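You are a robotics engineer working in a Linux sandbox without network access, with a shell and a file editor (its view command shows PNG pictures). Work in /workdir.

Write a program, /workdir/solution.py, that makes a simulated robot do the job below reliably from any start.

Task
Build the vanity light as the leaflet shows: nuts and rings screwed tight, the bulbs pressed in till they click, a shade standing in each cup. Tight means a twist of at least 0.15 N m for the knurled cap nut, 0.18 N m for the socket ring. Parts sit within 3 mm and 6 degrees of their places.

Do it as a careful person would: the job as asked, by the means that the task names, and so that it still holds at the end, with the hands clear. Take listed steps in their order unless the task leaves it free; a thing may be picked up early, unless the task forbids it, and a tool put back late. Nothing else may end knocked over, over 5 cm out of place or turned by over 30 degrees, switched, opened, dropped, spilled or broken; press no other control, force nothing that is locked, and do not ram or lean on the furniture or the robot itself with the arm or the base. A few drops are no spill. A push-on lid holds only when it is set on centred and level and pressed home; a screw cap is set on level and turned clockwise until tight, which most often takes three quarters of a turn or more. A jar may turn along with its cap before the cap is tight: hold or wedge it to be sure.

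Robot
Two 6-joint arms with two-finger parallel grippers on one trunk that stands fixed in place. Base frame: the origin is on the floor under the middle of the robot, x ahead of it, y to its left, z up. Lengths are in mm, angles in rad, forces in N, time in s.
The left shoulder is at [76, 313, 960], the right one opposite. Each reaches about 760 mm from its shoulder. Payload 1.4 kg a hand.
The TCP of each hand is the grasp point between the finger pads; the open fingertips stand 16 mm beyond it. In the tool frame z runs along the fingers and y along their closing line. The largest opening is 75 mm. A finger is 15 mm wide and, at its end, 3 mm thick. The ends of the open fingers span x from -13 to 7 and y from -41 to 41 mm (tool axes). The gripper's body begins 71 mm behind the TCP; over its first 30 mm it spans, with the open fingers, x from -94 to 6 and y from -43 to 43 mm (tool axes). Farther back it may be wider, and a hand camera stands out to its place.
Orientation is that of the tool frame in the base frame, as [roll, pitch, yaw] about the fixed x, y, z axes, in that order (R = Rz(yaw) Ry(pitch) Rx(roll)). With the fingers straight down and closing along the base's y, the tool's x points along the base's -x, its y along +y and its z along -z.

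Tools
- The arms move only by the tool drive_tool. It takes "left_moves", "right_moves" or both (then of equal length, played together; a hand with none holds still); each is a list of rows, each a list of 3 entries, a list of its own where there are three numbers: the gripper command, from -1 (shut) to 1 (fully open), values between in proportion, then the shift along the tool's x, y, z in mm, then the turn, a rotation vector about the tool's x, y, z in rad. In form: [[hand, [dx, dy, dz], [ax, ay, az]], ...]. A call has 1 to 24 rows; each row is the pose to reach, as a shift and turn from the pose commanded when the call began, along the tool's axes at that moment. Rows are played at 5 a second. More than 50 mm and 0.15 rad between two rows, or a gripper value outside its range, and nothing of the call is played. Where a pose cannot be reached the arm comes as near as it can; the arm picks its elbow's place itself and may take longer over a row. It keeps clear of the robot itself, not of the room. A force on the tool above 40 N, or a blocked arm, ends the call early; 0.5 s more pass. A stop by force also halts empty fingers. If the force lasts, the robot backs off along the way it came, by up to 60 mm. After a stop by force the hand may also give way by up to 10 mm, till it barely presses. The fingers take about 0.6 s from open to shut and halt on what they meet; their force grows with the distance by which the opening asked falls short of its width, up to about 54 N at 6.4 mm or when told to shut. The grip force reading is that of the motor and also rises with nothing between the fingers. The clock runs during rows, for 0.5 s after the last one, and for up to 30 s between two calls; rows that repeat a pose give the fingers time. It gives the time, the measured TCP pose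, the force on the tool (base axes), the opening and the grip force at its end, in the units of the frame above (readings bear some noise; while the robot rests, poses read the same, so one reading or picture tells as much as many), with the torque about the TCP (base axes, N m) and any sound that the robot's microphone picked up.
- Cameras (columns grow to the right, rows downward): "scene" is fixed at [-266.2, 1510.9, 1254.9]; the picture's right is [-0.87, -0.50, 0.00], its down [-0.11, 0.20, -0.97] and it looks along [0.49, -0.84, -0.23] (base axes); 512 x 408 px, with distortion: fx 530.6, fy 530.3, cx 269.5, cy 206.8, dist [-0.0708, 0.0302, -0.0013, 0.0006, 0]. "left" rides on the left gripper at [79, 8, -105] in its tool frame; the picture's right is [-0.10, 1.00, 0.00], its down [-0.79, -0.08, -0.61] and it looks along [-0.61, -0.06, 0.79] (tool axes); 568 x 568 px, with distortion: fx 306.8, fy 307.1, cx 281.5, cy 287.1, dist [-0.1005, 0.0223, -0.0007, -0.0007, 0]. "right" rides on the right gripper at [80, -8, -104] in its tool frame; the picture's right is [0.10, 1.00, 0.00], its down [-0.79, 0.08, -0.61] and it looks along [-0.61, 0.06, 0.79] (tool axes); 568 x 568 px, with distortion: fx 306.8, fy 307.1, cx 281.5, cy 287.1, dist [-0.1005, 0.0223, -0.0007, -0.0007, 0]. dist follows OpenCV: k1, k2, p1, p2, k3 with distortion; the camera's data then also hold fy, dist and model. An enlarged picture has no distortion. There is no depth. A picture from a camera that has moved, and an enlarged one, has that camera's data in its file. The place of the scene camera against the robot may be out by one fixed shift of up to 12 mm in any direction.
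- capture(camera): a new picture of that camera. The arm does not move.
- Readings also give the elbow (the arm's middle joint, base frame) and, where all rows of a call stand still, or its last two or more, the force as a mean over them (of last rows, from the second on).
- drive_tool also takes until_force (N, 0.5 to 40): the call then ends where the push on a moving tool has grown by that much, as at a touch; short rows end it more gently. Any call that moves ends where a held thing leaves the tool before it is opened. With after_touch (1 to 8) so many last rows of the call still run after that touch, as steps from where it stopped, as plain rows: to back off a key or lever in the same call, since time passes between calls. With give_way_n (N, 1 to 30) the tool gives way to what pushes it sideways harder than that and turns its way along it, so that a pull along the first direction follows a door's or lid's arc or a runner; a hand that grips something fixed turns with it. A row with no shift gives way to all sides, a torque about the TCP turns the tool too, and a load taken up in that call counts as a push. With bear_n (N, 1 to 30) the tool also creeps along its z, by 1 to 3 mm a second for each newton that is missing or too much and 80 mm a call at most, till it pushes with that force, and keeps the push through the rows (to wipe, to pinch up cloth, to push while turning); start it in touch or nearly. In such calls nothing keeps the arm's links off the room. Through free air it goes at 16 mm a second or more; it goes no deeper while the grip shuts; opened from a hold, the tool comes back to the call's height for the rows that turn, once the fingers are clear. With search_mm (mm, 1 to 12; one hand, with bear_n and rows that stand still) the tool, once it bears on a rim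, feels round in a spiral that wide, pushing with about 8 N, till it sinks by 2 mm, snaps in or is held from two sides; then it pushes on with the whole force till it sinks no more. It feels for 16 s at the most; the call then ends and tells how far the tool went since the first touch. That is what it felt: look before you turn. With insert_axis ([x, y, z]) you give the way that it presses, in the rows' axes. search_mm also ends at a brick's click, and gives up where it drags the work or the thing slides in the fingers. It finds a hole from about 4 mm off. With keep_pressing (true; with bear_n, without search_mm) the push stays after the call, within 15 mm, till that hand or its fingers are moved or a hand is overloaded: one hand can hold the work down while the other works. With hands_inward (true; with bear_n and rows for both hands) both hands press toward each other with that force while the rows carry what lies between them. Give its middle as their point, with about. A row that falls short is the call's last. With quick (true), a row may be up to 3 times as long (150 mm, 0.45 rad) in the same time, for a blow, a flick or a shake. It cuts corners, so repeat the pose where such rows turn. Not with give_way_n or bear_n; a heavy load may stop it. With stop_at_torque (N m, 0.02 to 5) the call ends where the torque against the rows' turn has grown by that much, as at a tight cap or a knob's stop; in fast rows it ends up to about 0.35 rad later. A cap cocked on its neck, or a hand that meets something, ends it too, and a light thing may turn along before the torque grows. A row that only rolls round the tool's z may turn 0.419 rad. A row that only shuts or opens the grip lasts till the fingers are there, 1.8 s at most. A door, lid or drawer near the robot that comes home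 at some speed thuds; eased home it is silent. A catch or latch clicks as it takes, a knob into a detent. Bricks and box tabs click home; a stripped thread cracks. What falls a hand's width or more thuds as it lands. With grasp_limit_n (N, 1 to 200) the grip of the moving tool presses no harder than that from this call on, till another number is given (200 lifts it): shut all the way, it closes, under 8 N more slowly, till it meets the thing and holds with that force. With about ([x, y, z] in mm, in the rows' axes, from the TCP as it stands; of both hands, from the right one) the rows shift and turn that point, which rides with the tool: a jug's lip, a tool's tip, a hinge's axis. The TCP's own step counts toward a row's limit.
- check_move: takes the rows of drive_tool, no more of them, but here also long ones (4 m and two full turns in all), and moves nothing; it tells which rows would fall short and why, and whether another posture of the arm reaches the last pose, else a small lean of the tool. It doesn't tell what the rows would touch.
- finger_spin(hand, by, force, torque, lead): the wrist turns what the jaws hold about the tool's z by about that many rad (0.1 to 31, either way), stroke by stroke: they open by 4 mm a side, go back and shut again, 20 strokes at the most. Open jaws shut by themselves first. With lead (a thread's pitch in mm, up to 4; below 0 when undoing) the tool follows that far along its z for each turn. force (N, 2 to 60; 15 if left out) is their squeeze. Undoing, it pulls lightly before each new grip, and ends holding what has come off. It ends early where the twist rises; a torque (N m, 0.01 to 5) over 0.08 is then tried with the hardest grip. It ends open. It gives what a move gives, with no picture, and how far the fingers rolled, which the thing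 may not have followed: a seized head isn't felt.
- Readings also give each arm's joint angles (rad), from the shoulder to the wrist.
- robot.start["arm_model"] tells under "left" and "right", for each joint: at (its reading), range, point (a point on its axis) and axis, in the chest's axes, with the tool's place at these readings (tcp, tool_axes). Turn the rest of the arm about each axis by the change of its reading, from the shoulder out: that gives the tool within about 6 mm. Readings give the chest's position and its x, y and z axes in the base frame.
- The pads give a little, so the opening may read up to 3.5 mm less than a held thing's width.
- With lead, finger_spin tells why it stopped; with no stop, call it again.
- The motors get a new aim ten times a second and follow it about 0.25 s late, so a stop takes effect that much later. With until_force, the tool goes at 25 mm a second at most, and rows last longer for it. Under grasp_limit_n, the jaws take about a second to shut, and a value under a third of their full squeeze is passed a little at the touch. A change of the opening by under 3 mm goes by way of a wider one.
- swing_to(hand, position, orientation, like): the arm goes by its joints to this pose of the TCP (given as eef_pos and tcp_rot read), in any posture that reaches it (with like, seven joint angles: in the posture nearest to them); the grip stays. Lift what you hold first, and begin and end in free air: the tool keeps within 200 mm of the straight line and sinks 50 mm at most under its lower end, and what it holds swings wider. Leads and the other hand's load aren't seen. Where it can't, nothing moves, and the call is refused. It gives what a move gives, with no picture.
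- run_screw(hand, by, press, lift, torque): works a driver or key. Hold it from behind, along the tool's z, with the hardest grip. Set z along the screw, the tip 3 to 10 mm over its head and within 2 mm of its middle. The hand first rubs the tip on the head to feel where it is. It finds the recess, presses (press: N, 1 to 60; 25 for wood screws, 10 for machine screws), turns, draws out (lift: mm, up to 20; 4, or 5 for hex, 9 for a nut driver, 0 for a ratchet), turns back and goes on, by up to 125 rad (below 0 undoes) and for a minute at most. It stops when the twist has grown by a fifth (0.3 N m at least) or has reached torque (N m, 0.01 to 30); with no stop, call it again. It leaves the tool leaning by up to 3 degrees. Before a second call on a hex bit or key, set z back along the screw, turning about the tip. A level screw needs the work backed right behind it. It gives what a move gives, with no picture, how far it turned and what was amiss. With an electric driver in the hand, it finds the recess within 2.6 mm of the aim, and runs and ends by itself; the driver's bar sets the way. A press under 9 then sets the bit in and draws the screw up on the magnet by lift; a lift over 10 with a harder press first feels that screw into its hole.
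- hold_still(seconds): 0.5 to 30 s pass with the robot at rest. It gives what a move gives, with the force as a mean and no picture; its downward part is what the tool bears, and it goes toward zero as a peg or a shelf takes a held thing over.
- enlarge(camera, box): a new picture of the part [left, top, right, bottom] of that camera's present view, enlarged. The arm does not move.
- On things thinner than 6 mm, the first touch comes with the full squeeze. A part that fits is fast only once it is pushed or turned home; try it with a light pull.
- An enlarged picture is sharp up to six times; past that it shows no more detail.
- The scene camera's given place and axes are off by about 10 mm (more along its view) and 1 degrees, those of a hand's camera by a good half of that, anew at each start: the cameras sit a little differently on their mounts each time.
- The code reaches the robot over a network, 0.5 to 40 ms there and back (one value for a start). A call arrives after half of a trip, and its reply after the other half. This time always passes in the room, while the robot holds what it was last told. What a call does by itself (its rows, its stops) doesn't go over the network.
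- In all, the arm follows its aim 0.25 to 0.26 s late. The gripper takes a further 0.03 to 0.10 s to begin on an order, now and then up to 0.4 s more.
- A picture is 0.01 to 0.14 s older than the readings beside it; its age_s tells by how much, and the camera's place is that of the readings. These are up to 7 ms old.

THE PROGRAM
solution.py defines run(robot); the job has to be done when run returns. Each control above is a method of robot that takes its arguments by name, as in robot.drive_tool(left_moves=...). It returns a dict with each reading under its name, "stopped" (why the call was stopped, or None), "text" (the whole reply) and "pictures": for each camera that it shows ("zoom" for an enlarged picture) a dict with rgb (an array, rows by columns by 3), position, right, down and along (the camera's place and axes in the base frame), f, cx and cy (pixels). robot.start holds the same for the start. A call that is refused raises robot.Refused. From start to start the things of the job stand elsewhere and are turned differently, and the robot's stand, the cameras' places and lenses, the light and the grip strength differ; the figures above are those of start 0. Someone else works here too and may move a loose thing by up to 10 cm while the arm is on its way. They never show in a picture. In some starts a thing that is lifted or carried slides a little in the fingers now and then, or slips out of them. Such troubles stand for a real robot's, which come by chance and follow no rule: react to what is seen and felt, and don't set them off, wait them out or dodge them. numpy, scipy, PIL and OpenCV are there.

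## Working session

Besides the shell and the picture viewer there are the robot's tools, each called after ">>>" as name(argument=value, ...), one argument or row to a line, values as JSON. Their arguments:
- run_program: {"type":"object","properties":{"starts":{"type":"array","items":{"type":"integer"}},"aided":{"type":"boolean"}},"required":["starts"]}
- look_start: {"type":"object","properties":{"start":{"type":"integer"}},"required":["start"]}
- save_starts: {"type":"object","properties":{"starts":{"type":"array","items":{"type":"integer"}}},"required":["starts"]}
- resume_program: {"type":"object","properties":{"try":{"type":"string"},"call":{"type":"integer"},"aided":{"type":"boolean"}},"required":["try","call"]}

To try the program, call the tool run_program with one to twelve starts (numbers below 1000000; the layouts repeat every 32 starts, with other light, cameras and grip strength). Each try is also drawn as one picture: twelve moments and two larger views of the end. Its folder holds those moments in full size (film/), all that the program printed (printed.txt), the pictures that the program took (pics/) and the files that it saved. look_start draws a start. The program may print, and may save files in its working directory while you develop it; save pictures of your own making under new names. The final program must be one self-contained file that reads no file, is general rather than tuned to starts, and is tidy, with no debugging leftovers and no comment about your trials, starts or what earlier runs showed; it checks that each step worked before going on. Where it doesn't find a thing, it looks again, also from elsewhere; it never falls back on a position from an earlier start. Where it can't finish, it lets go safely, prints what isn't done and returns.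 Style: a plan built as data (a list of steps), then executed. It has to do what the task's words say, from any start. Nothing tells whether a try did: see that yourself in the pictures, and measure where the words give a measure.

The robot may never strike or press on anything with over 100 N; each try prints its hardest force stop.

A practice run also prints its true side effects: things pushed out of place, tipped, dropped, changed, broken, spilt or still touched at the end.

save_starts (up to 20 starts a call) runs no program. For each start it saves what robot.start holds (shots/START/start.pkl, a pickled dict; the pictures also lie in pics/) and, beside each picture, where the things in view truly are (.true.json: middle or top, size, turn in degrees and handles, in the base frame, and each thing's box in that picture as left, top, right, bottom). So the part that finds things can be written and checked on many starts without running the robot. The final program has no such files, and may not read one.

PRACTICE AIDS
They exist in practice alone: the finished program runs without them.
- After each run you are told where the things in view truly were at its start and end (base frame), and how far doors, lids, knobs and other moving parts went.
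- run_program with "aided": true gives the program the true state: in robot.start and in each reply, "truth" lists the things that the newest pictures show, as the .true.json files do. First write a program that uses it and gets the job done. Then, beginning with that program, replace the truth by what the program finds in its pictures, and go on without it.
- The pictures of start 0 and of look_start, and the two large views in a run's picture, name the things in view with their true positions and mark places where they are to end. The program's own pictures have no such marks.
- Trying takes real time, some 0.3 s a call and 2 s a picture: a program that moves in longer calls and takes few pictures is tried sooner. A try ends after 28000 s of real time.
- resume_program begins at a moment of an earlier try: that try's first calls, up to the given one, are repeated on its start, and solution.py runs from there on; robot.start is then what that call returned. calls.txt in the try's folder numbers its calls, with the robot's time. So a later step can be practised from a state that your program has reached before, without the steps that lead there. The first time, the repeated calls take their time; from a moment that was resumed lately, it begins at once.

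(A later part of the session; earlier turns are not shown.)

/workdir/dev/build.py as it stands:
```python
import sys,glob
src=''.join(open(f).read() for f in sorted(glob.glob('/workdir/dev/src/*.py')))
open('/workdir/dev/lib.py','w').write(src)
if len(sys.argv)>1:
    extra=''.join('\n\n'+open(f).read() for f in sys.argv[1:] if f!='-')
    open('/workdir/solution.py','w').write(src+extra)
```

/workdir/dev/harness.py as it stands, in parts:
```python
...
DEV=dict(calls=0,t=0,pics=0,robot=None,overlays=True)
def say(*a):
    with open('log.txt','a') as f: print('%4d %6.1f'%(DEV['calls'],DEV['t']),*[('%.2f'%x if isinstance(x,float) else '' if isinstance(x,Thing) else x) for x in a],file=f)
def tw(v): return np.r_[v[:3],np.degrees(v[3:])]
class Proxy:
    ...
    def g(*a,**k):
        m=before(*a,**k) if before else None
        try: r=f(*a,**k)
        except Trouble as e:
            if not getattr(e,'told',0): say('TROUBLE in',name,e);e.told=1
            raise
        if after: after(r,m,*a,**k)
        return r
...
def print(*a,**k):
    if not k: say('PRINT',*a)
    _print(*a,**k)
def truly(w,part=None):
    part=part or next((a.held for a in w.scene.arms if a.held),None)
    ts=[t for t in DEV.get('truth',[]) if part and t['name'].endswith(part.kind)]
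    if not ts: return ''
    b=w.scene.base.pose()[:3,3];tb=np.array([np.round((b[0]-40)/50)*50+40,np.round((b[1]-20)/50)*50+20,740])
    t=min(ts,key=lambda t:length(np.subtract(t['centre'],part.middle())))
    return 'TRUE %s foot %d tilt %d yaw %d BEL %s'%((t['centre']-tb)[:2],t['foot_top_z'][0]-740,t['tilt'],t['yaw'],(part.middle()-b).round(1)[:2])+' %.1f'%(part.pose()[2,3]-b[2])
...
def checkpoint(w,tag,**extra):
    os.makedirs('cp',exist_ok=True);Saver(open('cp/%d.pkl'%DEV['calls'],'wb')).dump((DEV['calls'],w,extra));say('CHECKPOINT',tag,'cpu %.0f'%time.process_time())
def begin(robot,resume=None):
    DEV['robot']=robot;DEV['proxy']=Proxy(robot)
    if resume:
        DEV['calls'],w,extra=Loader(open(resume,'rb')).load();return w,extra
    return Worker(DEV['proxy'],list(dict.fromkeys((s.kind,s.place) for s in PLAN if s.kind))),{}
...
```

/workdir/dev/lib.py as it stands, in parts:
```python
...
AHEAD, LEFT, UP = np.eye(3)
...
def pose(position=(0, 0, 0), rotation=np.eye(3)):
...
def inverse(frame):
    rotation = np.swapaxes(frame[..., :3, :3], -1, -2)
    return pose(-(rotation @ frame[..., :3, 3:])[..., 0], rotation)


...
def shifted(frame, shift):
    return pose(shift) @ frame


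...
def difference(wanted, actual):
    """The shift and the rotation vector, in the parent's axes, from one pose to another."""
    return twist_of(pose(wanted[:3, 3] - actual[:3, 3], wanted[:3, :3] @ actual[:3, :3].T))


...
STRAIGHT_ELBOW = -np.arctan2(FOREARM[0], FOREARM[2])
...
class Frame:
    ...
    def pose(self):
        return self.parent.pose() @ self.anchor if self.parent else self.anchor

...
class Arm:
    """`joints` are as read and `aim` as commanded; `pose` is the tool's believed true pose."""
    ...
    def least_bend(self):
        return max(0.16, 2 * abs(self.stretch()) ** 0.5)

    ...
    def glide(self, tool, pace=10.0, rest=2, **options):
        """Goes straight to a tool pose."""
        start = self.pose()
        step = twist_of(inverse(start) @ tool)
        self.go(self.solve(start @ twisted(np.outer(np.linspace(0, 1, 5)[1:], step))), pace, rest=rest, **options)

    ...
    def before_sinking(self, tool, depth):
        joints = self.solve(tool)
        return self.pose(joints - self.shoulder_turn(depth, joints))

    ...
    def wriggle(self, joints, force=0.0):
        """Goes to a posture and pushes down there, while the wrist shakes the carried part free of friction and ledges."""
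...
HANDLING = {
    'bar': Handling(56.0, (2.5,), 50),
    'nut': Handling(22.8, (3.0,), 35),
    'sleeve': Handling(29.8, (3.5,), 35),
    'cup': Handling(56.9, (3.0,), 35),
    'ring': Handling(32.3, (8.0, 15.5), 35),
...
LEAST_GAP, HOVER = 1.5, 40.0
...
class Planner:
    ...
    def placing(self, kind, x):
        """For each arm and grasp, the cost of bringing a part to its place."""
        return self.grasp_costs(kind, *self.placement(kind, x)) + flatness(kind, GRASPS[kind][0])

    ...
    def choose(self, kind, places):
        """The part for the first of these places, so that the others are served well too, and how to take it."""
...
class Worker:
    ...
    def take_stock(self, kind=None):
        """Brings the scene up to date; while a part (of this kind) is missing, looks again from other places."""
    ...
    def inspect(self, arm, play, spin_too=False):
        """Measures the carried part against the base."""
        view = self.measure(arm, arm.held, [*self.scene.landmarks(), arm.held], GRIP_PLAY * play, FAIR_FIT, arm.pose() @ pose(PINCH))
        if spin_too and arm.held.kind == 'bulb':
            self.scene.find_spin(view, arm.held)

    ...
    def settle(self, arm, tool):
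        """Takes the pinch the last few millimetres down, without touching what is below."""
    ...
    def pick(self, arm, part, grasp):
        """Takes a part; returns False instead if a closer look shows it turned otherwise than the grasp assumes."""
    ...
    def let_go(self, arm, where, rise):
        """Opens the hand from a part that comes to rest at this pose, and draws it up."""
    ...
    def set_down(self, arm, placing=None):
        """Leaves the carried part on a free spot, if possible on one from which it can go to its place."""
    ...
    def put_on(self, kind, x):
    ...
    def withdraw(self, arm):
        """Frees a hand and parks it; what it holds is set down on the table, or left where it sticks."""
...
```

```bash
cd /workdir/runs; for d in 03[4-9]_* 04*; do [ -f $d/log.txt ] || continue; b=$(grep -a -m1 -o "base([0-9]*,[-0-9]*" $d/log.txt); awk -v d="$d $b" '/STEP 1 put on the bar/{on=1} /STEP 2 /{on=0} on && />> choice/{c=$0; sub(/.*choice/,"",c)} on && />> dragged/{x=$0; sub(/.*dragged/,"",x); print d, c, "|", x} on && /PRINT/{x=$0; sub(/.*PRINT put on the bar at .0 mm:/,"",x); print d, "   !!", x}' $d/log.txt; done | sed 's/\[ */[/g; s/  */ /g; s/_start/\//' | cut -c1-170
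```

```text
034/15 base(530,15 !! the bar is not where it should be
034/15 base(530,15 left 3.58 34.38 [-25.34 0. 19.66] | 1 [0.54 3.59 0.88 -0. -6.03 1.08] [-3.7, -0.3, 4.0] 
034/33 base(485,67 !! the left hand lost its hold
034/33 base(485,67 left 1.76 11.46 [-2.57 0. 19.57] | 1 [1.17 3.27 -3.52 -0.13 -6.1 0.74] [-0.9, -0.1, 1.2] 
034/39 base(584,-81 right 7.67 34.38 [45.34 -0. 19.66] | 1 [1.45 -0.26 -11.14 -0.02 -6.34 0.07] [-6.2, -0.7, -0.2] 
034/39 base(584,-81 !! the bar is not where it should be
034/39 base(584,-81 !! the right arm was stopped: stopped in row 3 (right hand): the force on the tool passed its limit at 40 N (the readings are from after the stop); th
034/39 base(584,-81 !! no bar is in sight
034/39 base(584,-81 !! the bar is not where it should be
034/39 base(584,-81 !! 395 930.2 PRINT END False 930.20 cpu 431
034/41 base(582,-33 right 4.86 34.38 [25.34 -0.78 15.68] | 1 [-0.36 -0.11 -0.36 0.16 -6.61 -0.18] [-7.8, -2.8, 4.4] 
034/42 base(536,-80 right 3.12 34.38 [25.34 -0. 19.66] | 1 [0.18 0.03 -11.45 -0.03 -6.01 -0.1 ] [-1.6, -0.3, 1.0] 
034/43 base(500,-123 right 1.64 11.46 [2.57 -0. 19.57] | 1 [-0.14 -0.93 -9.7 0.28 -6.04 -0.21] [-0.6, -0.6, 0.9] 
034/44 base(538,-29 right 3.79 34.38 [25.34 -0. 19.66] | 1 [0.74 -1.35 -9.47 -0.38 -5.86 -0.15] [-1.0, 0.8, 0.8] 
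034/46 base(640,-32 !! the right hand lost its hold
034/46 base(640,-32 !! the bar is not where it should be
034/46 base(640,-32 !! no bar is in sight
034/46 base(640,-32 !! no bar is in sight
034/46 base(640,-32 !! 418 911.5 PRINT END False 911.50 cpu 323
036/64 base(586,16 !! 72 131.8 PRINT DROP bar(588,22,865) 12 13
036/64 base(586,16 !! dropped for a test
036/64 base(586,16 !! no bar is in sight
036/64 base(586,16 !! the left arm was stopped: stopped in row 5 (left hand): the arm was blocked (hand on something outside); the commanded pose is now the measured one
036/64 base(586,16 !! the left arm was stopped: stopped in row 9 (left hand): the arm was blocked (hand on something outside); the commanded pose is now the measured one
036/64 base(586,16 !! 254 456.0 PRINT stand clear: the left arm was stopped: stopped in row 9 (left hand): the arm was blocked (hand on something outside); the commanded 
036/64 base(586,16 !! 257 459.7 PRINT stand clear: the left arm was stopped: stopped in row 9 (left hand): the arm was blocked (hand on something outside); the commanded 
036/64 base(586,16 !! 260 463.4 PRINT stand clear: the left arm was stopped: stopped in row 9 (left hand): the arm was blocked (hand on something outside); the commanded 
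036/64 base(586,16 !! 261 464.5 PRINT END False 464.50 cpu 100
036/66 base(543,-86 !! 51 98.5 PRINT DROP bar(526,-83,854) 9 10
036/66 base(543,-86 !! dropped for a test
036/66 base(543,-86 right 3.23 22.92 [-4.04 0.9 15.98] | 1 [-0.1 -1.25 -14.63 -0.27 -5.65 -0.11] [-2.5, -1.6, -0.3] 
036/66 base(543,-86 !! 214 419.9 PRINT END True 419.90 cpu 155
036/68 base(542,-78 !! 51 98.9 PRINT DROP bar(430,-88,837) 4 8
036/68 base(542,-78 !! dropped for a test
036/68 base(542,-78 right 3.43 22.92 [-4.04 0.9 15.98] | 1 [0.04 -0.67 -11. -0.03 -5.59 -0.15] [0.5, 0.6, 0.4] 
036/68 base(542,-78 !! 211 446.4 PRINT END True 446.40 cpu 160
036/69 base(532,-28 !! 60 123.3 PRINT DROP bar(458,-57,840) 5 8
036/69 base(532,-28 !! dropped for a test
036/69 base(532,-28 right 3.73 22.92 [-24.04 0.9 15.98] | 1 [0.41 -0.84 -10.01 -0.06 -5.41 -0.28] [-0.3, -0.5, 1.6] 
036/69 base(532,-28 !! 166 323.3 PRINT END True 323.30 cpu 110
036/71 base(582,-81 !! 82 148.4 PRINT DROP bar(377,1,867) 5 13
036/71 base(582,-81 !! dropped for a test
036/71 base(582,-81 right 5.82 22.92 [-4.04 1.79 11.75] | 1 [-0.17 -1.1 -1.39 0.3 -5.74 -0.44] [-3.5, -1.1, 4.0] 
036/71 base(582,-81 !! 173 308.3 PRINT END True 308.30 cpu 70
036/73 base(583,-34 !! the bar is not where it should be
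036/73 base(583,-34 !! 124 219.6 PRINT DROP bar(447,-37,843) 6 11
036/73 base(583,-34 !! dropped for a test
036/73 base(583,-34 right 5.94 34.38 [-25.34 1.55 11.47] | 1 [-0.24 -0.78 -15.91 -0.19 -5.43 -0.17] [-1.4, -0.4, 0.8] 
036/73 base(583,-34 !! 343 669.5 PRINT END True 669.50 cpu 217
036/76 base(539,-29 !! 51 101.0 PRINT DROP bar(491,-17,864) 8 10
036/76 base(539,-29 !! dropped for a test
036/76 base(539,-29 right 3.73 34.38 [-25.34 0. 19.66] | 1 [0.26 -1.11 -10.35 -0.21 -5.67 -0.05] [0.7, 0.9, 0.7] 
036/76 base(539,-29 !! 268 555.9 PRINT END True 555.90 cpu 191
036/78 base(638,-31 !! the left hand lost its hold
036/78 base(638,-31 !! 105 193.6 PRINT DROP bar(473,-68,844) 6 12
036/78 base(638,-31 !! dropped for a test
036/78 base(638,-31 left 12.37 34.38 [45.34 2.3 6.87] | 1 [1.62 3.08 -15.11 0.24 -6.16 0.4 ] [-4.2, 1.5, 1.5] 
036/78 base(638,-31 !! 414 852.1 PRINT END True 852.10 cpu 345
037/100 base(544,-79 right 6.05 34.38 [-25.34 0. 19.66] | 1 [0.25 -0.76 -12.17 -0.37 -6.06 0.08] [-0.6, -0.2, -0.4] 
037/101 base(532,-27 right 5.98 34.38 [-45.34 0. 19.66] | 1 [-0.22 -0.21 -11.51 -0.06 -6.13 -0.2 ] [-0.7, -0.4, 0.1] 
037/102 base(548,26 left 16.72 34.38 [45.34 -0. 19.66] | 1 [1.63 4.25 0.86 0.24 -6.34 0.85] [-5.3, 1.7, 5.8] 
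037/103 base(580,-81 right 5.80 22.92 [-4.04 1.79 11.75] | 1 [0.17 0.1 -11.1 0.37 -5.65 -0.01] [-2.3, -0.4, 2.5] 
037/104 base(526,-31 right 5.81 34.38 [-25.34 0. 19.66] | 1 [0.08 0.03 -8.96 0.06 -5.96 -0.2 ] [1.5, 0.8, 2.4] 
037/105 base(582,-34 right 6.82 34.38 [-25.34 1.55 11.47] | 1 [-0.33 0.56 -14.21 0.11 -5.83 -0.03] [-2.3, -1.0, 0.1] 
037/96 base(584,15 !! the left hand lost its hold
037/97 base(484,67 left 4.10 22.92 [4.04 -0. 19.96] | 1 [1.37 2.72 -9.98 0.34 -5.56 0.56] [-3.4, -0.6, 2.2] 
037/98 base(543,-85 right 3.43 34.38 [-25.34 0. 19.66] | 1 [0.44 0.05 -10.8 -0.28 -5.7 -0.1 ] [-0.2, 0.4, -0.2] 
041/101 base(531,-27 right 10.02 34.38 [-45.34 0. 19.66] | 1 [-3.14 0.6 -0.7 0.14 -5.86 -0.1 ] [-6.4, -2.1, 3.9] 
041/103 base(579,-80 right 5.75 22.92 [-4.04 1.79 11.75] | 1 [0.09 -0.53 -11.36 0.18 -5.42 -0.2 ] [-3.0, -0.9, 1.3] 
041/104 base(526,-31 right 5.75 34.38 [-25.34 0. 19.66] | 1 [-0.45 0.71 -11.64 0.3 -5.91 -0.03] [1.0, 0.2, -0.3] 
041/106 base(536,-80 right 4.47 34.38 [-25.34 0. 19.66] | 1 [-1.89 -0.73 0.62 -0.05 -5.82 -0.14] [-7.5, -2.1, 4.1] 
041/107 base(501,-123 right 4.53 11.46 [-2.57 0. 19.57] | 1 [0.01 -0.88 -9.88 0.13 -5.43 -0.22] [1.4, 0.5, 2.3] 
041/108 base(539,-28 right 3.97 34.38 [-25.34 0. 19.66] | 1 [0.08 -1.18 -10.02 -0.3 -5.61 -0.27] [-1.9, -0.6, 0.2] 
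041/96 base(585,15 left 6.54 22.92 [4.04 2.65 7.11] | 1 [-3.28 2.29 -4.43 1.66 -5.93 -0.75] [-14.2, 4.1, 8.9] 
041/96 base(585,15 !! the bar is not where it should be
041/96 base(585,15 !! the bar is not where it should be
041/96 base(585,15 !! the bar is not where it should be
041/96 base(585,15 !! the left arm was stopped: stopped in row 8 (left hand): the force on the tool passed its limit at 40 N (the readings are from after the stop); the c
041/96 base(585,15 !! no bar is in sight
041/96 base(585,15 !! 379 732.3 PRINT END False 732.30 cpu 212
041/97 base(485,67 left 1.61 22.92 [4.04 -0. 19.96] | 1 [1.09 2.01 -6.97 0.02 -5.33 0.66] [-1.9, -0.3, 3.3] 
041/98 base(543,-86 right 3.63 34.38 [-25.34 0. 19.66] | 1 [0.42 0.03 -11.41 -0.19 -6.07 -0.16] [-0.3, -0.3, 0.1] 
041/99 base(586,19 left 5.80 34.38 [25.34 1.55 11.47] | 1 [1.78 4.2 -16.39 0.26 -6.22 0.5 ] [0.0, -1.5, 0.8] 
```

```bash
cd /workdir/dev; cat harness.py; cat xfull.py; cat x16.py; cat ed.py
```

```text
# ---------------- development harness ----------------
import pickle,io,os,time,traceback,json
np.set_printoptions(precision=2,suppress=True,linewidth=200,sign=' ')
DEV=dict(calls=0,t=0,pics=0,robot=None,overlays=True)
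def say(*a):
    with open('log.txt','a') as f: print('%4d %6.1f'%(DEV['calls'],DEV['t']),*[('%.2f'%x if isinstance(x,float) else '' if isinstance(x,Thing) else x) for x in a],file=f)
def tw(v): return np.r_[v[:3],np.degrees(v[3:])]
class Proxy:
    def __init__(s,r): s.start=r.start;s.Refused=r.Refused
    def __reduce__(s): return (get_proxy,())
    def __getattr__(s,name):
        def call(**k):
            try: r=getattr(DEV['robot'],name)(**k)
            except s.Refused as e: say('REFUSED',name,str(e)[:300]);raise
            finally: DEV['calls']+=1
            DEV['t']=r.get('t',DEV['t']);DEV['last']=r
            if r.get('truth'): DEV['truth']=r['truth']
            extra=[l for l in r.get('text','').split('\n') if l and not l.startswith(('t:','left_','right_','chest','left joints','right joints')) and name not in('capture','enlarge')]
            if extra or r.get('stopped'): say('  TEXT',name,r.get('stopped'),' | '.join(extra)[:400])
            return r
        return call
def get_proxy(): return DEV['proxy']
def overlay(s,view,things,cam=None):
    cam=view.arm.camera.pose();hands=s.hands(cam);im=view.rgb.copy()
    for t in things:
        o=view.outline(t.shape,inverse(cam)@t.pose(),s.blockers(cam,t.middle(),t.radius,t)+hands)
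        for p in o.pixels: cv2.circle(im,tuple(np.int32(p*16)),16,(0,255,0) if t.kind!='base' else (0,120,255),-1,cv2.LINE_AA,4)
    return im
def wrap(cls,name,after=None,before=None):
    if not hasattr(cls,name): return
    f=getattr(cls,name);static=isinstance(cls.__dict__.get(name),staticmethod)
    def g(*a,**k):
        m=before(*a,**k) if before else None
        try: r=f(*a,**k)
        except Trouble as e:
            if not getattr(e,'told',0): say('TROUBLE in',name,e);e.told=1
            raise
        if after: after(r,m,*a,**k)
        return r
    setattr(cls,name,staticmethod(g) if static else g)
def _obs(r,m,s,view,things,*a,**k):
    say('  see',view.arm.side[0],'wide' if view.distortion.any() else 'zoom',' '.join('%s%.2f'%(t.kind[:3],q) for t,q in r.items()))
    if DEV['overlays']:
        os.makedirs('ov',exist_ok=True);cv2.imwrite('ov/%04d.jpg'%DEV['calls'],overlay(s,view,things)[...,::-1],[1,88])
wrap(Scene,'observe',_obs)
def _fol(r,m,arm,path,*a,**k):
    T=arm.pose();W=arm.pose(np.array(path[-1]))
    say('  mv',arm.side[0],len(path),'at',T[:3,3].round(0),'asked',((path[-1]-m)*1e3).round(0),'err',((arm.joints-path[-1])*1e3).round(0),(T-W)[:3,3].round(1),'lag',((arm.aim-arm.joints)*1e3).round(0),'F',arm.reply[arm.side+'_contact_force'],'w',arm.opening)
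wrap(Arm,"follow",_fol,lambda arm,*a,**k:arm.joints.copy())
wrap(Arm,'set_grip',lambda r,m,arm,*a,**k:say('  grip',arm.side[0],a,arm.opening,arm.reply[arm.side+'_finger_force']))
def brief(x):
    if isinstance(x,Arm): return x.side
    if isinstance(x,Thing): return '%s(%d,%d,%d)'%(x.kind,*x.pose()[:3,3])
    if isinstance(x,(int,float,str)): return str(x)[:12]
    if hasattr(x,'kind'): return x.kind
    return ''
for _n in ('take_stock','find_base','pick','set_down','enter','lower','let_go','withdraw','tighten','check_around','fetch','check_seat','press_home','make_room','move_aside','straighten','get_at','look_closely'):
    wrap(Worker,_n,None,lambda *a,_n=_n,**k:say(_n,' '.join(brief(x) for x in a[1:])))
wrap(Worker,'take_stock',lambda r,m,w,*a:say('scene',[brief(t) for t in w.scene.things]))
_print=print
def print(*a,**k):
    if not k: say('PRINT',*a)
    _print(*a,**k)
def truly(w,part=None):
    part=part or next((a.held for a in w.scene.arms if a.held),None)
    ts=[t for t in DEV.get('truth',[]) if part and t['name'].endswith(part.kind)]
    if not ts: return ''
    b=w.scene.base.pose()[:3,3];tb=np.array([np.round((b[0]-40)/50)*50+40,np.round((b[1]-20)/50)*50+20,740])
    t=min(ts,key=lambda t:length(np.subtract(t['centre'],part.middle())))
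    return 'TRUE %s foot %d tilt %d yaw %d BEL %s'%((t['centre']-tb)[:2],t['foot_top_z'][0]-740,t['tilt'],t['yaw'],(part.middle()-b).round(1)[:2])+' %.1f'%(part.pose()[2,3]-b[2])
Worker.report=lambda s,*a:say('  >>',*[tw(x) if isinstance(x,np.ndarray) and x.shape==(6,) else x for x in a],truly(s) if a[0] in('entered','lowered','home') else truly(s,a[-1]) if isinstance(a[-1],Thing) else '')
Arm.report=lambda s,*a:say('    >',*a)
class Loader(pickle.Unpickler):
    def find_class(s,module,name):
        if module=='DEVMAIN': return globals()[name]
        return super().find_class(module,name)
import sys,types
_m=sys.modules['DEVMAIN']=types.ModuleType('DEVMAIN')
for _k,_v in list(globals().items()):
    if (isinstance(_v,type) and _v.__module__==Worker.__module__) or _k=='get_proxy': _v.__module__='DEVMAIN';setattr(_m,_k,_v)
class Saver(pickle.Pickler):
    def persistent_id(s,o): return 'REFUSED' if o is getattr(DEV['robot'],'Refused',0) else next((k for k,v in SHAPES.items() if v is o),None) if isinstance(o,Shape) else None
Loader.persistent_load=lambda s,k:getattr(DEV['robot'],'Refused',KeyError) if k=='REFUSED' else SHAPES[k]
def checkpoint(w,tag,**extra):
    os.makedirs('cp',exist_ok=True);Saver(open('cp/%d.pkl'%DEV['calls'],'wb')).dump((DEV['calls'],w,extra));say('CHECKPOINT',tag,'cpu %.0f'%time.process_time())
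def begin(robot,resume=None):
    DEV['robot']=robot;DEV['proxy']=Proxy(robot)
    if resume:
        DEV['calls'],w,extra=Loader(open(resume,'rb')).load();return w,extra
    return Worker(DEV['proxy'],list(dict.fromkeys((s.kind,s.place) for s in PLAN if s.kind))),{}
def guarded(f):
    def run(robot):
        try: f(robot)
        except Exception: say(traceback.format_exc());_print(traceback.format_exc()[-300:])
    return run
def steps(w,todo):
    for i in todo:
        say('STEP',i,describe(PLAN[i]));checkpoint(w,'step %d'%i,step=i)
        if not w.carry_out(PLAN[i]): return False
    checkpoint(w,'end');return True
def _spin0(s,view,b): return (b.pose(),inverse(view.arm.camera.pose())@b.pose())
def _spin1(r,m,s,view,b):
    ts=[t for t in DEV.get('truth',[]) if t['name'].endswith('bulb')]
    yaw=lambda T:np.degrees(np.arctan2(T[1,0],T[0,0]))
    t=min(ts,key=lambda t:length(np.subtract(t['centre'],b.middle()))) if ts else None
    if t is None or length(np.subtract(t['centre'],b.middle()))>25: return say('  SPIN',yaw(m[0]),yaw(b.pose()))
    err=lambda T:(yaw(T)-t['yaw']+90)%180-90
    say('  SPIN','held' if view.arm.held else 'free','before %.0f after %.0f'%(err(m[0]),err(b.pose())))
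    os.makedirs('spin',exist_ok=True)
    pickle.dump(dict(pic=dict(rgb=view.rgb,f=view.focal[0],cx=view.centre[0],cy=view.centre[1]),seen=m[1],err=err(m[0]),held=bool(view.arm.held),opening=view.arm.opening,hand=inverse(view.arm.pose())@view.arm.camera.pose()),open('spin/%d.pkl'%DEV['calls'],'wb'))
wrap(Scene,'find_spin',_spin1,_spin0)
def _ff(sv,kind):
    os.makedirs('sv',exist_ok=True);[x.view.fields.clear() for x in sv.snapshots];Saver(open('sv/%d.pkl'%DEV['calls'],'wb')).dump((sv.scene,[tuple(x) for x in sv.snapshots],kind));say('FALLEN?',kind if isinstance(kind,str) else ('suspect',kind.kind,'%.2f'%kind.quality,carry(kind.where,BOUNDS[kind.kind][0]).round(0),kind.where[:3,2]))
wrap(Survey,'suspects',None,_ff)
wrap(Survey,'find_bar',lambda r,m,sv:say('BAR',[('%.2f'%f.quality,f.where[:3,3].round(0),f.where[:3,2]) for f in sorted(r,key=lambda f:-f.quality)[:1]]),lambda sv:_ff(sv,'bar') if DEV['calls']>45 else 0)
wrap(Survey,'find_near',lambda r,m,sv,s:[say('FOUND','%.2f'%f.quality,carry(f.where,BOUNDS[f.kind][0]).round(0),f.where[:3,2],sv.has_room(f.kind,f.where),len(sv.snapshots)) for f in sorted(r,key=lambda f:-f.quality)[:2]],_ff)
Arm.mishaps=np.zeros((0,6));Worker.troubles=(Trouble,)

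def peek(w,arm,tag):
    arm.close_up(arm.held.middle(),100);say('  PEEK',tag,truly(w))
wrap(Worker,'straighten',lambda r,m,w,arm:peek(w,arm,'after'))
_rep=Worker.report
def _r(s,*a):
    if a[0]=='tighten':
        arm=min(s.scene.arms,key=lambda x:abs(x.pose()[1,3]));arm.picture()
        ts=[t for t in DEV.get('truth',[]) if t['name'].endswith(('nut','ring'))]
        t=min(ts,key=lambda t:length(np.subtract(t['centre'],arm.pose()[:3,3]))) if ts else None
        if t and length(np.subtract(t['centre'],arm.pose()[:3,3]))<30: a=a+('yaw',t['yaw'],'hand',np.degrees(np.arctan2(arm.pose()[1,1],arm.pose()[0,1])))
    _rep(s,*a)
Worker.report=_r
@guarded
def run(robot):
    w,_=begin(robot)
    w.take_stock()
    ok=steps(w,range(len(PLAN)))
    for arm in w.scene.arms: w.stand_clear(arm)
    print('END',ok,DEV['t'],'cpu %.0f'%time.process_time())
@guarded
def run(robot):
    w,_=begin(robot,'/workdir/runs/037_start103/cp/268.pkl');s=w.scene
    arm,tools=w.planner.stroke('nut',55.0);arm.grip=32.8
    q=arm.solve(raised(s.base.pose()@tools[0],HOVER));q0=arm.joints.copy();path=w.planner.way(arm,q);say(np.array(path))
    def look(tag):
        v=arm.picture();best=None;e=arm.errors.copy();bel=arm.pose()
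        for d in (0,0.02,-0.02,0.04,0.06,0.08,0.1,-0.04,-0.06,0.12):
            arm.errors[2,2]+=d;cam=arm.camera.pose();arm.errors[:]=e;bl=s.hands(arm.camera.pose())+s.blockers(cam,s.base.middle(),190,s.base)
            root=adjoint(inverse(s.base.pose())@arm.pose())*[3,3,3,.02,.02,.02]
            fit=track(v,SHAPES['base'],inverse(cam)@s.base.pose(),root@root.T,bl,3000)
            if fit and (best is None or fit.quality>best.quality): best=fit
            if best.quality>0.62: break
        true=s.base.pose()@inverse(best.pose)@inverse(arm.camera.anchor)
        say('Q',tag,DEV['t'],(arm.joints*1e3).round(),'lag',((arm.aim-arm.joints)*1e3).round(),'%.2f'%best.quality,tw(difference(true,arm.pose())).round(1),'dq',((joints_for(inverse(arm.mount.pose())@true)-arm.true_joints(arm.joints))*1e3).round())
    def hold(n=1):
        for i in range(n): arm.drive([arm.aim]);look(' held')
    def back(): arm.go(path[-2::-1]+[q0]);look('back');hold(1)
    arm.go(path);look('fast');hold(3)
    back();arm.go(path,18);look('slow');hold()
    back();arm.go(path,9);look('slower');hold()
    for f in (0.1,0.2,0.4):
        back();arm.go(path[:-1]+[q+f*FOLDING]);look('fast+%.1f'%f);hold()
def sub(f,a,b):
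    f=f if '/' in f else __import__('glob').glob(f'/workdir/dev/src/{f}_*.py')[0]
    s=open(f).read();assert s.count(a)==1,(f,a,s.count(a));open(f,'w').write(s.replace(a,b))
def between(f,a,b,new):
    f=f if '/' in f else __import__('glob').glob(f'/workdir/dev/src/{f}_*.py')[0]
    s=open(f).read();assert s.count(a)==1,(f,a,s.count(a));i=s.index(a);j=s.index(b,i+len(a)) if b else len(s);open(f,'w').write(s[:i]+new+s[j:])
```

```bash
cd /workdir/runs; for d in 034_start15 034_start33 036_start78 037_start102 037_start97 041_start97 041_start99 041_start101 041_start106 041_start103 041_start108; do echo == $d; awk '/STEP 1 put on the bar/{on=1} /STEP 2 /{on=0} on && /enter (left|right)/{e=1; print p3; print p2; print p1} e && /let_go/{e=0; exit} e && /see|>> (dragged|righted|entered)/{print} {p3=p2;p2=p1;p1=$0}' $d/log.txt | grep -v " mv " | sed 's/\[ */[/g; s/  */ /g' | cut -c1-170 | cut -d' ' -f4-; done
```

```text
== 034_start15
see l wide 
see l wide bar0.79
see l wide bar0.79
>> dragged 1 [0.54 3.59 0.88 -0. -6.03 1.08] [-3.7, -0.3, 4.0] 
>> righted [0.97 1.34 -9.39 0.67 -0.07 -0.21] 
see l wide bas0.71 bar0.67
>> entered [0.13 0.66 -10.61 0.94 0.09 -0.27] [-0.07 -0.95 -0.32] TRUE [0. 1.] foot 79 tilt 1 yaw -90 BEL [0.2 0.6] 80.8
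== 034_start33
see l wide 
see l wide bar0.73
see l wide bar0.76
>> dragged 1 [1.17 3.27 -3.52 -0.13 -6.1 0.74] [-0.9, -0.1, 1.2] 
>> righted [1.22 1.88 -8.83 0.34 0.23 0.18] 
see l wide bas0.89 bar0.75
>> entered [0.72 1.22 -8.66 -0.06 0.56 -0. ] [-0.07 -0.75 -0.66] TRUE [1. 1.] foot 81 tilt 1 yaw -90 BEL [0.9 1.2] 82.7
see l wide bar0.68
== 036_start78
see l wide 
see l wide bar0.72
see l wide bar0.71
>> dragged 1 [1.62 3.08 -15.11 0.24 -6.16 0.4 ] [-4.2, 1.5, 1.5] 
>> righted [1.08 1.92 -15.53 0.92 -0.08 0.03] 
see l wide bas0.66 bar0.68
>> entered [-0.26 0.9 -16. 1.08 0.27 -0.09] [0.07 -0.94 -0.34] TRUE [0. 1.] foot 73 tilt 1 yaw -90 BEL [-0.2 0.8] 75.4
== 037_start102
see l wide 
see l wide bar0.74
see l wide bar0.74
>> dragged 1 [1.63 4.25 0.86 0.24 -6.34 0.85] [-5.3, 1.7, 5.8] 
>> righted [1.52 2.36 -11.15 1.03 -0.13 -0.11] 
see l wide bas0.68 bar0.77
>> entered [0.34 1.02 -11.93 1.08 0.09 -0.25] [-0.05 -0.97 -0.25] TRUE [0. 1.] foot 77 tilt 1 yaw -90 BEL [0.4 0.9] 79.5
== 037_start97
see l wide 
see l wide bar0.76
see l wide bar0.76
>> dragged 1 [1.37 2.72 -9.98 0.34 -5.56 0.56] [-3.4, -0.6, 2.2] 
>> righted [0.39 1.12 -12.89 0.57 0.19 0.02] 
see l wide bas0.74 bar0.72
>> entered [-0.45 0.93 -13.41 0.53 0.39 -0.05] [-0.06 -0.86 -0.5 ] TRUE [0. 0.] foot 76 tilt 1 yaw -90 BEL [-0.3 0.9] 78.0
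== 041_start97
see l wide 
see l wide bar0.76
see l wide bar0.74
>> dragged 1 [1.09 2.01 -6.97 0.02 -5.33 0.66] [-1.9, -0.3, 3.3] 
>> righted [0.32 1.1 -11.09 0.64 0.09 0.06] 
see l wide bas0.81 bar0.71
>> entered [-0.51 1.54 -14.12 0.77 0.21 -0.15] [-0.07 -0.86 -0.5 ] TRUE [0. 1.] foot 75 tilt 1 yaw -90 BEL [-0.4 1.5] 77.3
== 041_start99
see l wide 
see l wide bar0.73
see l wide bar0.75
>> dragged 1 [1.78 4.2 -16.39 0.26 -6.22 0.5 ] [0.0, -1.5, 0.8] 
>> righted [0.24 3.27 -15.51 0.93 -0.01 0.1 ] 
see l wide bas0.56 bar0.69
>> entered [-0.62 1.9 -15.05 0.97 0.08 -0.02] [0.02 -0.94 -0.35] TRUE [-1. 1.] foot 74 tilt 1 yaw -90 BEL [-0.6 1.9] 76.3
== 041_start101
see r wide 
see r wide bar0.75
see r wide bar0.73
>> dragged 1 [-3.14 0.6 -0.7 0.14 -5.86 -0.1 ] [-6.4, -2.1, 3.9] 
>> righted [-0.54 -1.78 -10.24 -1.48 -0.49 -0.28] 
see r wide bas0.67 bar0.60
>> entered [-0.9 -1.8 -10.85 -1.65 -0.31 -0.22] [-0.06 0.94 -0.34] TRUE [-1. -1.] foot 76 tilt 1 yaw -90 BEL [-0.8 -1.7] 80.6
== 041_start106
see r wide 
see r wide bar0.76
see r wide bar0.73
>> dragged 1 [-1.89 -0.73 0.62 -0.05 -5.82 -0.14] [-7.5, -2.1, 4.1] 
>> righted [-0.13 -1.8 -11.3 -1.18 -0.38 -0.17] 
see r wide bas0.66 bar0.66
>> entered [-0.87 -0.97 -12.19 -1.28 -0.21 -0.02] [-0.06 0.94 -0.33] TRUE [-1. -1.] foot 76 tilt 1 yaw -90 BEL [-0.8 -0.9] 79.2
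== 041_start103
see r wide 
see r wide bar0.79
see r wide bar0.76
>> dragged 1 [0.09 -0.53 -11.36 0.18 -5.42 -0.2 ] [-3.0, -0.9, 1.3] 
>> righted [0.11 0.31 -12.47 -0.59 0.32 -0.15] 
see r wide bas0.81 bar0.72
>> entered [-0.64 0.84 -12.67 -0.89 0.55 -0.07] [0.06 0.86 -0.5 ] TRUE [-1. 1.] foot 77 tilt 1 yaw -90 BEL [-0.5 0.9] 78.7
== 041_start108
see r wide 
see r wide bar0.77
see r wide bar0.76
>> dragged 1 [0.08 -1.18 -10.02 -0.3 -5.61 -0.27] [-1.9, -0.6, 0.2] 
>> righted [1.23 -2.08 -13.64 -1.17 -0.21 -0.3 ] 
see r wide bas0.68 bar0.63
>> entered [0.71 -0.91 -13.71 -0.98 -0.14 -0.11] [-0.06 0.94 -0.33] TRUE [1. -1.] foot 75 tilt 1 yaw -90 BEL [0.8 -0.8] 77.7
```

```bash
cd /workdir/dev; cat > x17.py <<'EOF'
@guarded
def run(robot):
    w,_=begin(robot,'/workdir/runs/041_start96/cp/49.pkl');s=w.scene
    state=dict(on=False,n=0)
    f=Arm.drive
    def drive(arm,aims,grips=None,**k):
        if not state['on'] or len(aims)<12: parts=[aims]
        else: parts=np.array_split(np.array(aims),4)
        for p in parts:
            f(arm,p,grips if len(parts)==1 else None,**k)
            if state['on']:
                r=DEV['proxy'].enlarge(camera='scene',box=[150,230,350,380]);state['n']+=1
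                cv2.imwrite('z%02d.jpg'%state['n'],r['pictures']['zoom']['rgb'][...,::-1])
                say('  D',state['n'],len(p),arm.opening,arm.reply[arm.side+'_contact_force'],((arm.aim-arm.joints)*1e3).round(),(arm.joints*1e3).round(),truly(w))
    Arm.drive=drive
    e=Worker.enter
    def enter(w,arm,m):
        state['on']=True;say('errors',arm.errors[0]*1e3,arm.least_bend(),STRAIGHT_ELBOW)
        try: e(w,arm,m)
        finally: state['on']=False
    Worker.enter=enter
    try: w.put_on('bar',0.0)
    except Trouble as t: say('T',t)
EOF
python3 build.py harness.py x17.py
```

```text
(no output)
```

>>> resume_program(
  try="041_start96",
  call=49,
  aided=true,
)

```text
start 96: the program ran to its end; ended at 147 s after 31 calls; force stops 0; side effects: none; picture: runs/042_start96/film.png
truly, at the start (base frame, mm): cover bar middle [380.0, 45.0, 744.0], turned -90.0 degrees; stem sleeve middle [364.0, 270.0, 750.0], turned -100.0 degrees; shade cup middle [435.0, 274.0, 748.0], turned -89.0 degrees; opal shade middle [520.0, -196.0, 782.0], turned -145.0 degrees; stem sleeve middle [461.0, 131.0, 750.0], turned -12.0 degrees; shade cup middle [561.0, 300.0, 748.0], turned 107.0 degrees; opal shade middle [383.0, -212.0, 782.0], turned 157.0 degrees; stem sleeve middle [522.0, 231.0, 750.0], turned 3.0 degrees; shade cup middle [727.0, 310.0, 748.0], turned -179.0 degrees; opal shade middle [490.0, -286.0, 782.0], turned 73.0 degrees; knurled cap nut middle [447.0, 49.0, 749.0], turned -113.0 degrees; knurled cap nut middle [394.0, -282.0, 749.0], turned -144.0 degrees; socket ring middle [608.0, -263.0, 753.0], turned 114.0 degrees; capsule bulb middle [548.0, -29.0, 766.0], turned -46.0 degrees; socket ring middle [487.0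, -93.0, 753.0], turned -99.0 degrees; capsule bulb middle [474.0, -24.0, 766.0], turned 168.0 degrees
truly, at the end (base frame, mm): cover bar middle [339.0, -33.0, 744.0], turned -91.0 degrees; stem sleeve middle [364.0, 270.0, 750.0], turned -100.0 degrees; shade cup middle [435.0, 274.0, 748.0], turned -89.0 degrees; opal shade middle [520.0, -196.0, 782.0], turned -145.0 degrees; stem sleeve middle [461.0, 131.0, 750.0], turned -12.0 degrees; shade cup middle [561.0, 300.0, 748.0], turned 107.0 degrees; opal shade middle [383.0, -212.0, 782.0], turned 157.0 degrees; stem sleeve middle [522.0, 231.0, 750.0], turned 3.0 degrees; shade cup middle [727.0, 310.0, 748.0], turned -179.0 degrees; opal shade middle [490.0, -286.0, 782.0], turned 73.0 degrees; knurled cap nut middle [447.0, 49.0, 749.0], turned -113.0 degrees; knurled cap nut middle [394.0, -282.0, 749.0], turned -144.0 degrees; socket ring middle [608.0, -263.0, 753.0], turned 114.0 degrees; capsule bulb middle [548.0, -29.0, 766.0], turned -46.0 degrees; socket ring middle [487.0, -93.0, 753.0], turned -99.0 degrees; capsule bulb middle [474.0, -24.0, 766.0], turned 168.0 degrees
```

```bash
cd /workdir/dev; ./lg 42 96 60 400 | cut -c1-200; cat /workdir/runs/042_start96/calls.txt | tail -5
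```

```text
 60 122.1 mv l 4 at [377 45 801] asked [2 -78 -46 124 -0 -2] err [2 4 -11 9 -1 -4] [1.5 -0.2 0.7] lag [3 -40 -13 6 1 -7] F [0.0 -1.1 -4.8] w 55.30
 61 122.1 see l wide bas0.74 bar0.74
 61 122.1 set_down left 
 62 124.5 mv l 4 at [321 -35 788] asked [-221 55 -34 -69 32 225] err [-6 -2 -5 -11 -0 -1] [0.9 -5.2 1.8] lag [2 14 -19 -5 11 12] F [-1.5 2.9 -0.9] w 55.30
 63 124.5 see l wide sha0.77 rin0.74 bul0.41
 64 124.5 see l wide bar0.66
 65 126.6 mv l 4 at [320 -31 766] asked [6 35 33 -64 -2 2] err [-2 -2 5 -3 -1 3] [-1.3 0.1 -0.4] lag [6 14 3 -13 -10 8] F [-1.1 0.5 0.4] w 55.30
 66 127.9 mv l 3 at [318 -29 761] asked [0 17 0 0 0 0] err [-1 -3 0 1 1 -0] [-0.2 -0.6 1.2] lag [1 15 -8 -1 -1 1] F [-2.5 2.3 0.1] w 55.30
 66 127.9 let_go left 40.0
 68 130.8 mv l 4 at [318 -29 802] asked [2 -76 -45 121 -0 -2] err [1 -2 2 3 1 -4] [0.1 1.3 0.2] lag [3 -25 -21 12 -1 -7] F [0.0 -0.7 -2.9] w 72.50
 68 130.8 >> choice left 6.55 22.92 [4.04 2.65 7.11] 
 68 130.8 pick left bar(317,-33,740) 
 69 133.1 mv l 6 at [300 -29 893] asked [-133 -467 431 -365 242 15] err [2 -12 4 -2 -2 6] [0.1 0.2 3.3] lag [-6 -15 9 -13 13 5] F [3.6 -3.4 -0.3] w 72.50
 69 133.1 check_around left 
 70 133.1 see l wide bas0.71 sha0.74 sha0.76 sha0.54 rin0.72 rin0.34 bul0.53 bul0.51 bar0.72
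 71 135.3 mv l 5 at [298 -25 780] asked [-4 257 161 -407 3 -5] err [2 7 7 0 -1 -4] [-1.3 3.8 -4.3] lag [-7 14 6 -15 12 -7] F [-0.9 -0.2 2.1] w 72.50
 72 135.3 see l wide bar0.73
 73 137.3 mv l 5 at [317 -35 754] asked [33 116 -29 -116 -17 -30] err [-1 4 -6 -6 -3 -1] [0.8 -3 0.4] lag [5 17 -13 -9 -8 -10] F [-3.0 1.7 2.0] w 72.50
 74 137.3 see l wide bar0.75
 76 142.3 mv l 3 at [316 -28 746] asked [0 13 0 0 0 0] err [-0 4 0 0 0 0] [-0.4 0.7 -1.4] lag [0 17 -3 -0 -0 -0] F [-0.9 0.9 1.8] w 72.50
 76 142.3 >> grasp [-0.09 -1.62 1.37 -0.41 -0.13 -0.13] 
 77 143.8 grip l (0 50) 54.00 53.90
 78 145.1 TEXT drive_tool stopped in row 5 (left hand): the held thing left the tool; the commanded pose is now the measured one stopped in row 5 (left hand): the held thing left the tool; the command
 80 146.6 TROUBLE in follow the left hand lost its hold
 80 146.6 T the left hand lost its hold
76 142.3 s drive_tool
77 143.8 s drive_tool
78 145.1 s drive_tool
79 145.9 s swing_to
80 146.6 s swing_to
```

```bash
cd /workdir/runs; for d in 02[5-9]_* 03* 04*; do [ -f $d/log.txt ] || continue; awk -v d="$d" '/STEP 1 put on the bar/{on=1} /STEP 2 /{on=0} on && />> choice/{c=$0; sub(/.*choice/,"",c)} on && />> grasp/{g=$0; sub(/.*grasp/,"",g)} on && /grip . \(0, 50\)/{w=$(NF-1); n=1; next} n==1 && (/ mv /||/left the tool/){ if (/left the tool/) r="LOST"; else r=$NF; print d, c, "|", g, "|", w, "->", r; n=0}' $d/log.txt; done | sed 's/\[ */[/g; s/  */ /g; s/_start/\//' | python3 -c "
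import sys,re,numpy as np
rows=[]
for l in sys.stdin:
    p=l.split('|');f=lambda s:[float(x) for x in re.findall(r'-?\d+\.?\d*',s)]
    c=f(p[0].split(' ',2)[2]);g=f(p[1]);w=p[2].split()
    if len(c)<5: continue
    lean=np.arcsin(abs(c[3])/8/np.cos(np.radians(c[1]))) 
    rows.append((round(lean,2),round(abs(c[2])/20)*20,l.split()[0],g[2],w[0],w[2]))
for r in sorted(rows):
    if r[0]>0.05 or r[5]=='LOST' or abs(float(r[4])-float(r[5]))>0.3: print(*r)
print(sum(r[0]<0.05 for r in rows), np.percentile([r[3] for r in rows],[0,10,50,90,100]))
"
```

```text
0.0 0 029/3 -0.04 55.50 LOST
0.0 0 034/33 0.13 55.10 LOST
0.0 20 036/76 0.82 55.70 55.30
0.12 0 036/66 -0.68 55.80 55.80
0.12 0 036/68 -0.56 56.00 56.00
0.12 20 029/9 0.55 55.70 55.70
0.12 20 032/7 1.61 55.90 55.90
0.12 20 034/41 -0.23 56.20 56.20
0.12 20 036/69 -0.35 56.10 56.10
0.24 20 029/3 1.16 55.60 55.60
0.24 20 036/73 0.32 55.80 55.80
0.24 20 036/73 0.62 55.80 55.80
0.24 20 037/105 0.63 55.50 55.50
0.24 20 041/99 1.83 55.50 55.50
0.25 0 029/13 0.83 55.70 55.70
0.25 0 036/71 0.03 55.80 55.80
0.25 0 036/71 1.21 55.80 55.80
0.25 0 037/103 0.44 55.80 55.80
0.25 0 041/103 0.04 55.90 55.90
0.26 60 036/64 -3.28 51.50 51.50
0.36 20 027/14 0.18 54.40 54.40
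0.36 20 027/14 0.63 54.30 54.30
0.36 20 027/14 0.97 54.20 54.20
0.36 20 029/14 -0.26 54.10 54.10
0.36 20 032/14 0.34 54.20 LOST
0.36 20 032/14 1.73 60.90 72.70
0.36 20 034/46 2.11 53.40 53.40
0.36 40 032/14 2.01 63.20 74.90
0.36 40 032/14 2.23 64.30 74.90
0.36 40 036/78 0.17 54.40 54.40
0.36 40 036/78 0.6 54.10 54.10
0.37 0 027/0 -0.32 53.90 53.90
0.37 0 027/0 -0.03 53.80 53.80
0.37 0 027/0 0.38 53.70 53.70
0.37 0 027/0 0.66 53.90 LOST
0.37 0 029/0 0.87 54.00 53.70
0.37 0 036/64 -0.04 54.20 54.20
0.37 0 037/96 1.57 54.50 LOST
0.37 0 041/96 1.1 53.60 53.60
63 [-3.28  -0.782  0.34   1.36   2.23 ]
```

```bash
cd /workdir/dev; cat > x17.py <<'EOF'
@guarded
def run(robot):
    w,_=begin(robot,'/workdir/runs/041_start96/cp/49.pkl');s=w.scene
    part,(cost,arm,grasp)=w.planner.choose('bar',[0.0])
    w.pick(arm,part,grasp);w.inspect(arm,2);w.set_down(arm,w.planner.placing('bar',0.0))
    checkpoint(w,'spot')
    part,(cost,arm,grasp)=w.planner.choose('bar',[0.0])
    spot=part.pose()
    for k,(deeper,sq) in enumerate([(2.5,50),(0,50),(2.5,25),(0,25),(2.5,50),(-1.5,50),(2.5,50),(0,50)]):
        HANDLING['bar']=HANDLING['bar']._replace(squeeze=sq)
        try:
            w.pick(arm,part,shifted(grasp,-deeper*UP));ws=[arm.opening]
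            w.inspect(arm,2);t0=truly(w)
            for i in range(3):
                arm.wriggle(arm.joints);arm.drive([arm.aim]*10);ws.append(arm.opening)
            w.inspect(arm,2);say('EXP',deeper,sq,ws,t0,truly(w),tw(difference(inverse(part.anchor),grasp)))
            arm.glide(arm.before_sinking(spot @ inverse(part.anchor), 6))
            w.settle(arm, shifted(spot, -UP) @ inverse(part.anchor))
            w.let_go(arm, shifted(spot, (part.pose() - spot)[:3, 3] * [1, 1, 0]), HOVER)
        except Trouble as t:
            say('EXP',deeper,sq,t,arm.opening);w.withdraw(arm);w.take_stock('bar')
            part,(cost,arm,grasp)=w.planner.choose('bar',[0.0]);spot=part.pose();say('EXP new',grasp[:3,3])
EOF
python3 build.py harness.py x17.py
```

```text
(no output)
```

```bash
cd /workdir; tail -22 solution.py | head -5; ls runs | tail -3
```

```text
@guarded
def run(robot):
    w,_=begin(robot,'/workdir/runs/041_start96/cp/49.pkl');s=w.scene
    part,(cost,arm,grasp)=w.planner.choose('bar',[0.0])
    w.pick(arm,part,grasp);w.inspect(arm,2);w.set_down(arm,w.planner.placing('bar',0.0))
041_start98
041_start99
042_start96
```

>>> resume_program(
  try="041_start96",
  call=49,
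  aided=true,
)

```text
start 96: the program ran to its end; ended at 364 s after 153 calls; force stops 0; side effects: none; picture: runs/043_start96/film.png
truly, at the start (base frame, mm): cover bar middle [380.0, 45.0, 744.0], turned -90.0 degrees; stem sleeve middle [364.0, 270.0, 750.0], turned -100.0 degrees; shade cup middle [435.0, 274.0, 748.0], turned -89.0 degrees; opal shade middle [520.0, -196.0, 782.0], turned -145.0 degrees; stem sleeve middle [461.0, 131.0, 750.0], turned -12.0 degrees; shade cup middle [561.0, 300.0, 748.0], turned 107.0 degrees; opal shade middle [383.0, -212.0, 782.0], turned 157.0 degrees; stem sleeve middle [522.0, 231.0, 750.0], turned 3.0 degrees; shade cup middle [727.0, 310.0, 748.0], turned -179.0 degrees; opal shade middle [490.0, -286.0, 782.0], turned 73.0 degrees; knurled cap nut middle [447.0, 49.0, 749.0], turned -113.0 degrees; knurled cap nut middle [394.0, -282.0, 749.0], turned -144.0 degrees; socket ring middle [608.0, -263.0, 753.0], turned 114.0 degrees; capsule bulb middle [548.0, -29.0, 766.0], turned -46.0 degrees; socket ring middle [487.0, -93.0, 753.0], turned -99.0 degrees; capsule bulb middle [474.0, -24.0, 766.0], turned 168.0 degrees
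truly, at the end (base frame, mm): cover bar middle [338.0, -34.0, 768.0], turned -88.0 degrees; stem sleeve middle [364.0, 270.0, 750.0], turned -100.0 degrees; shade cup middle [435.0, 274.0, 748.0], turned -89.0 degrees; opal shade middle [520.0, -196.0, 782.0], turned -145.0 degrees; stem sleeve middle [461.0, 131.0, 750.0], turned -12.0 degrees; shade cup middle [561.0, 300.0, 748.0], turned 107.0 degrees; opal shade middle [383.0, -212.0, 782.0], turned 157.0 degrees; stem sleeve middle [522.0, 231.0, 750.0], turned 3.0 degrees; shade cup middle [727.0, 310.0, 748.0], turned -179.0 degrees; opal shade middle [490.0, -286.0, 782.0], turned 73.0 degrees; knurled cap nut middle [447.0, 49.0, 749.0], turned -113.0 degrees; knurled cap nut middle [394.0, -282.0, 749.0], turned -144.0 degrees; socket ring middle [608.0, -263.0, 753.0], turned 114.0 degrees; capsule bulb middle [548.0, -29.0, 766.0], turned -46.0 degrees; socket ring middle [487.0, -93.0, 753.0], turned -99.0 degrees; capsule bulb middle [474.0, -24.0, 766.0], turned 168.0 degrees
", line 2470, in run
    part,(cost,arm,grasp)=w.planner.choose('bar',[0.0]);spot=part.pose();say('EXP new',grasp[:3,3])
                          ~~~~~~~~~~~~~~~~^^^^^^^^^^^^^
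  File "solution.py", line 1603, in choose
    raise Trouble(f'no {kind} is in sight')
DEVMAIN.Trouble: no bar is in sight
```

```bash
cd /workdir/dev; grep -a -E "EXP|>> grasp|grip l|CHECKP|BAR|left the" /workdir/runs/043_start96/log.txt | sed 's/\[ */[/g; s/  */ /g' | cut -c1-250
```

```text
 58 119.1 >> grasp [-0.85 -1.41 -0.63 -0.15 -0.05 -0.05] 
 59 120.5 grip l (0, 50) 55.60 53.80
 69 131.8 CHECKPOINT spot cpu 3
 77 143.4 >> grasp [-0.45 -0.37 0.59 -0.36 -0.19 -0.45] 
 78 144.8 grip l (0, 50) 53.40 53.90
 79 146.1 TEXT drive_tool stopped in row 4 (left hand): the held thing left the tool; the commanded pose is now the measured one stopped in row 4 (left hand): the held thing left the tool; the commanded pose is now the measured one
 81 147.6 EXP 2.50 50 the left hand lost its hold 8.80
 130 227.8 BAR [('0.48', array([585., 16., 762.]), array([0.04, -0. , 1. ]))]
 168 296.0 BAR [('0.52', array([662., -25., 753.]), array([0.01, -0.02, 1. ]))]
 202 363.7 BAR [('0.33', array([586., 16., 758.]), array([-0.02, 0.05, 1. ]))]
 part,(cost,arm,grasp)=w.planner.choose('bar',[0.0]);spot=part.pose();say('EXP new',grasp[:3,3])
```

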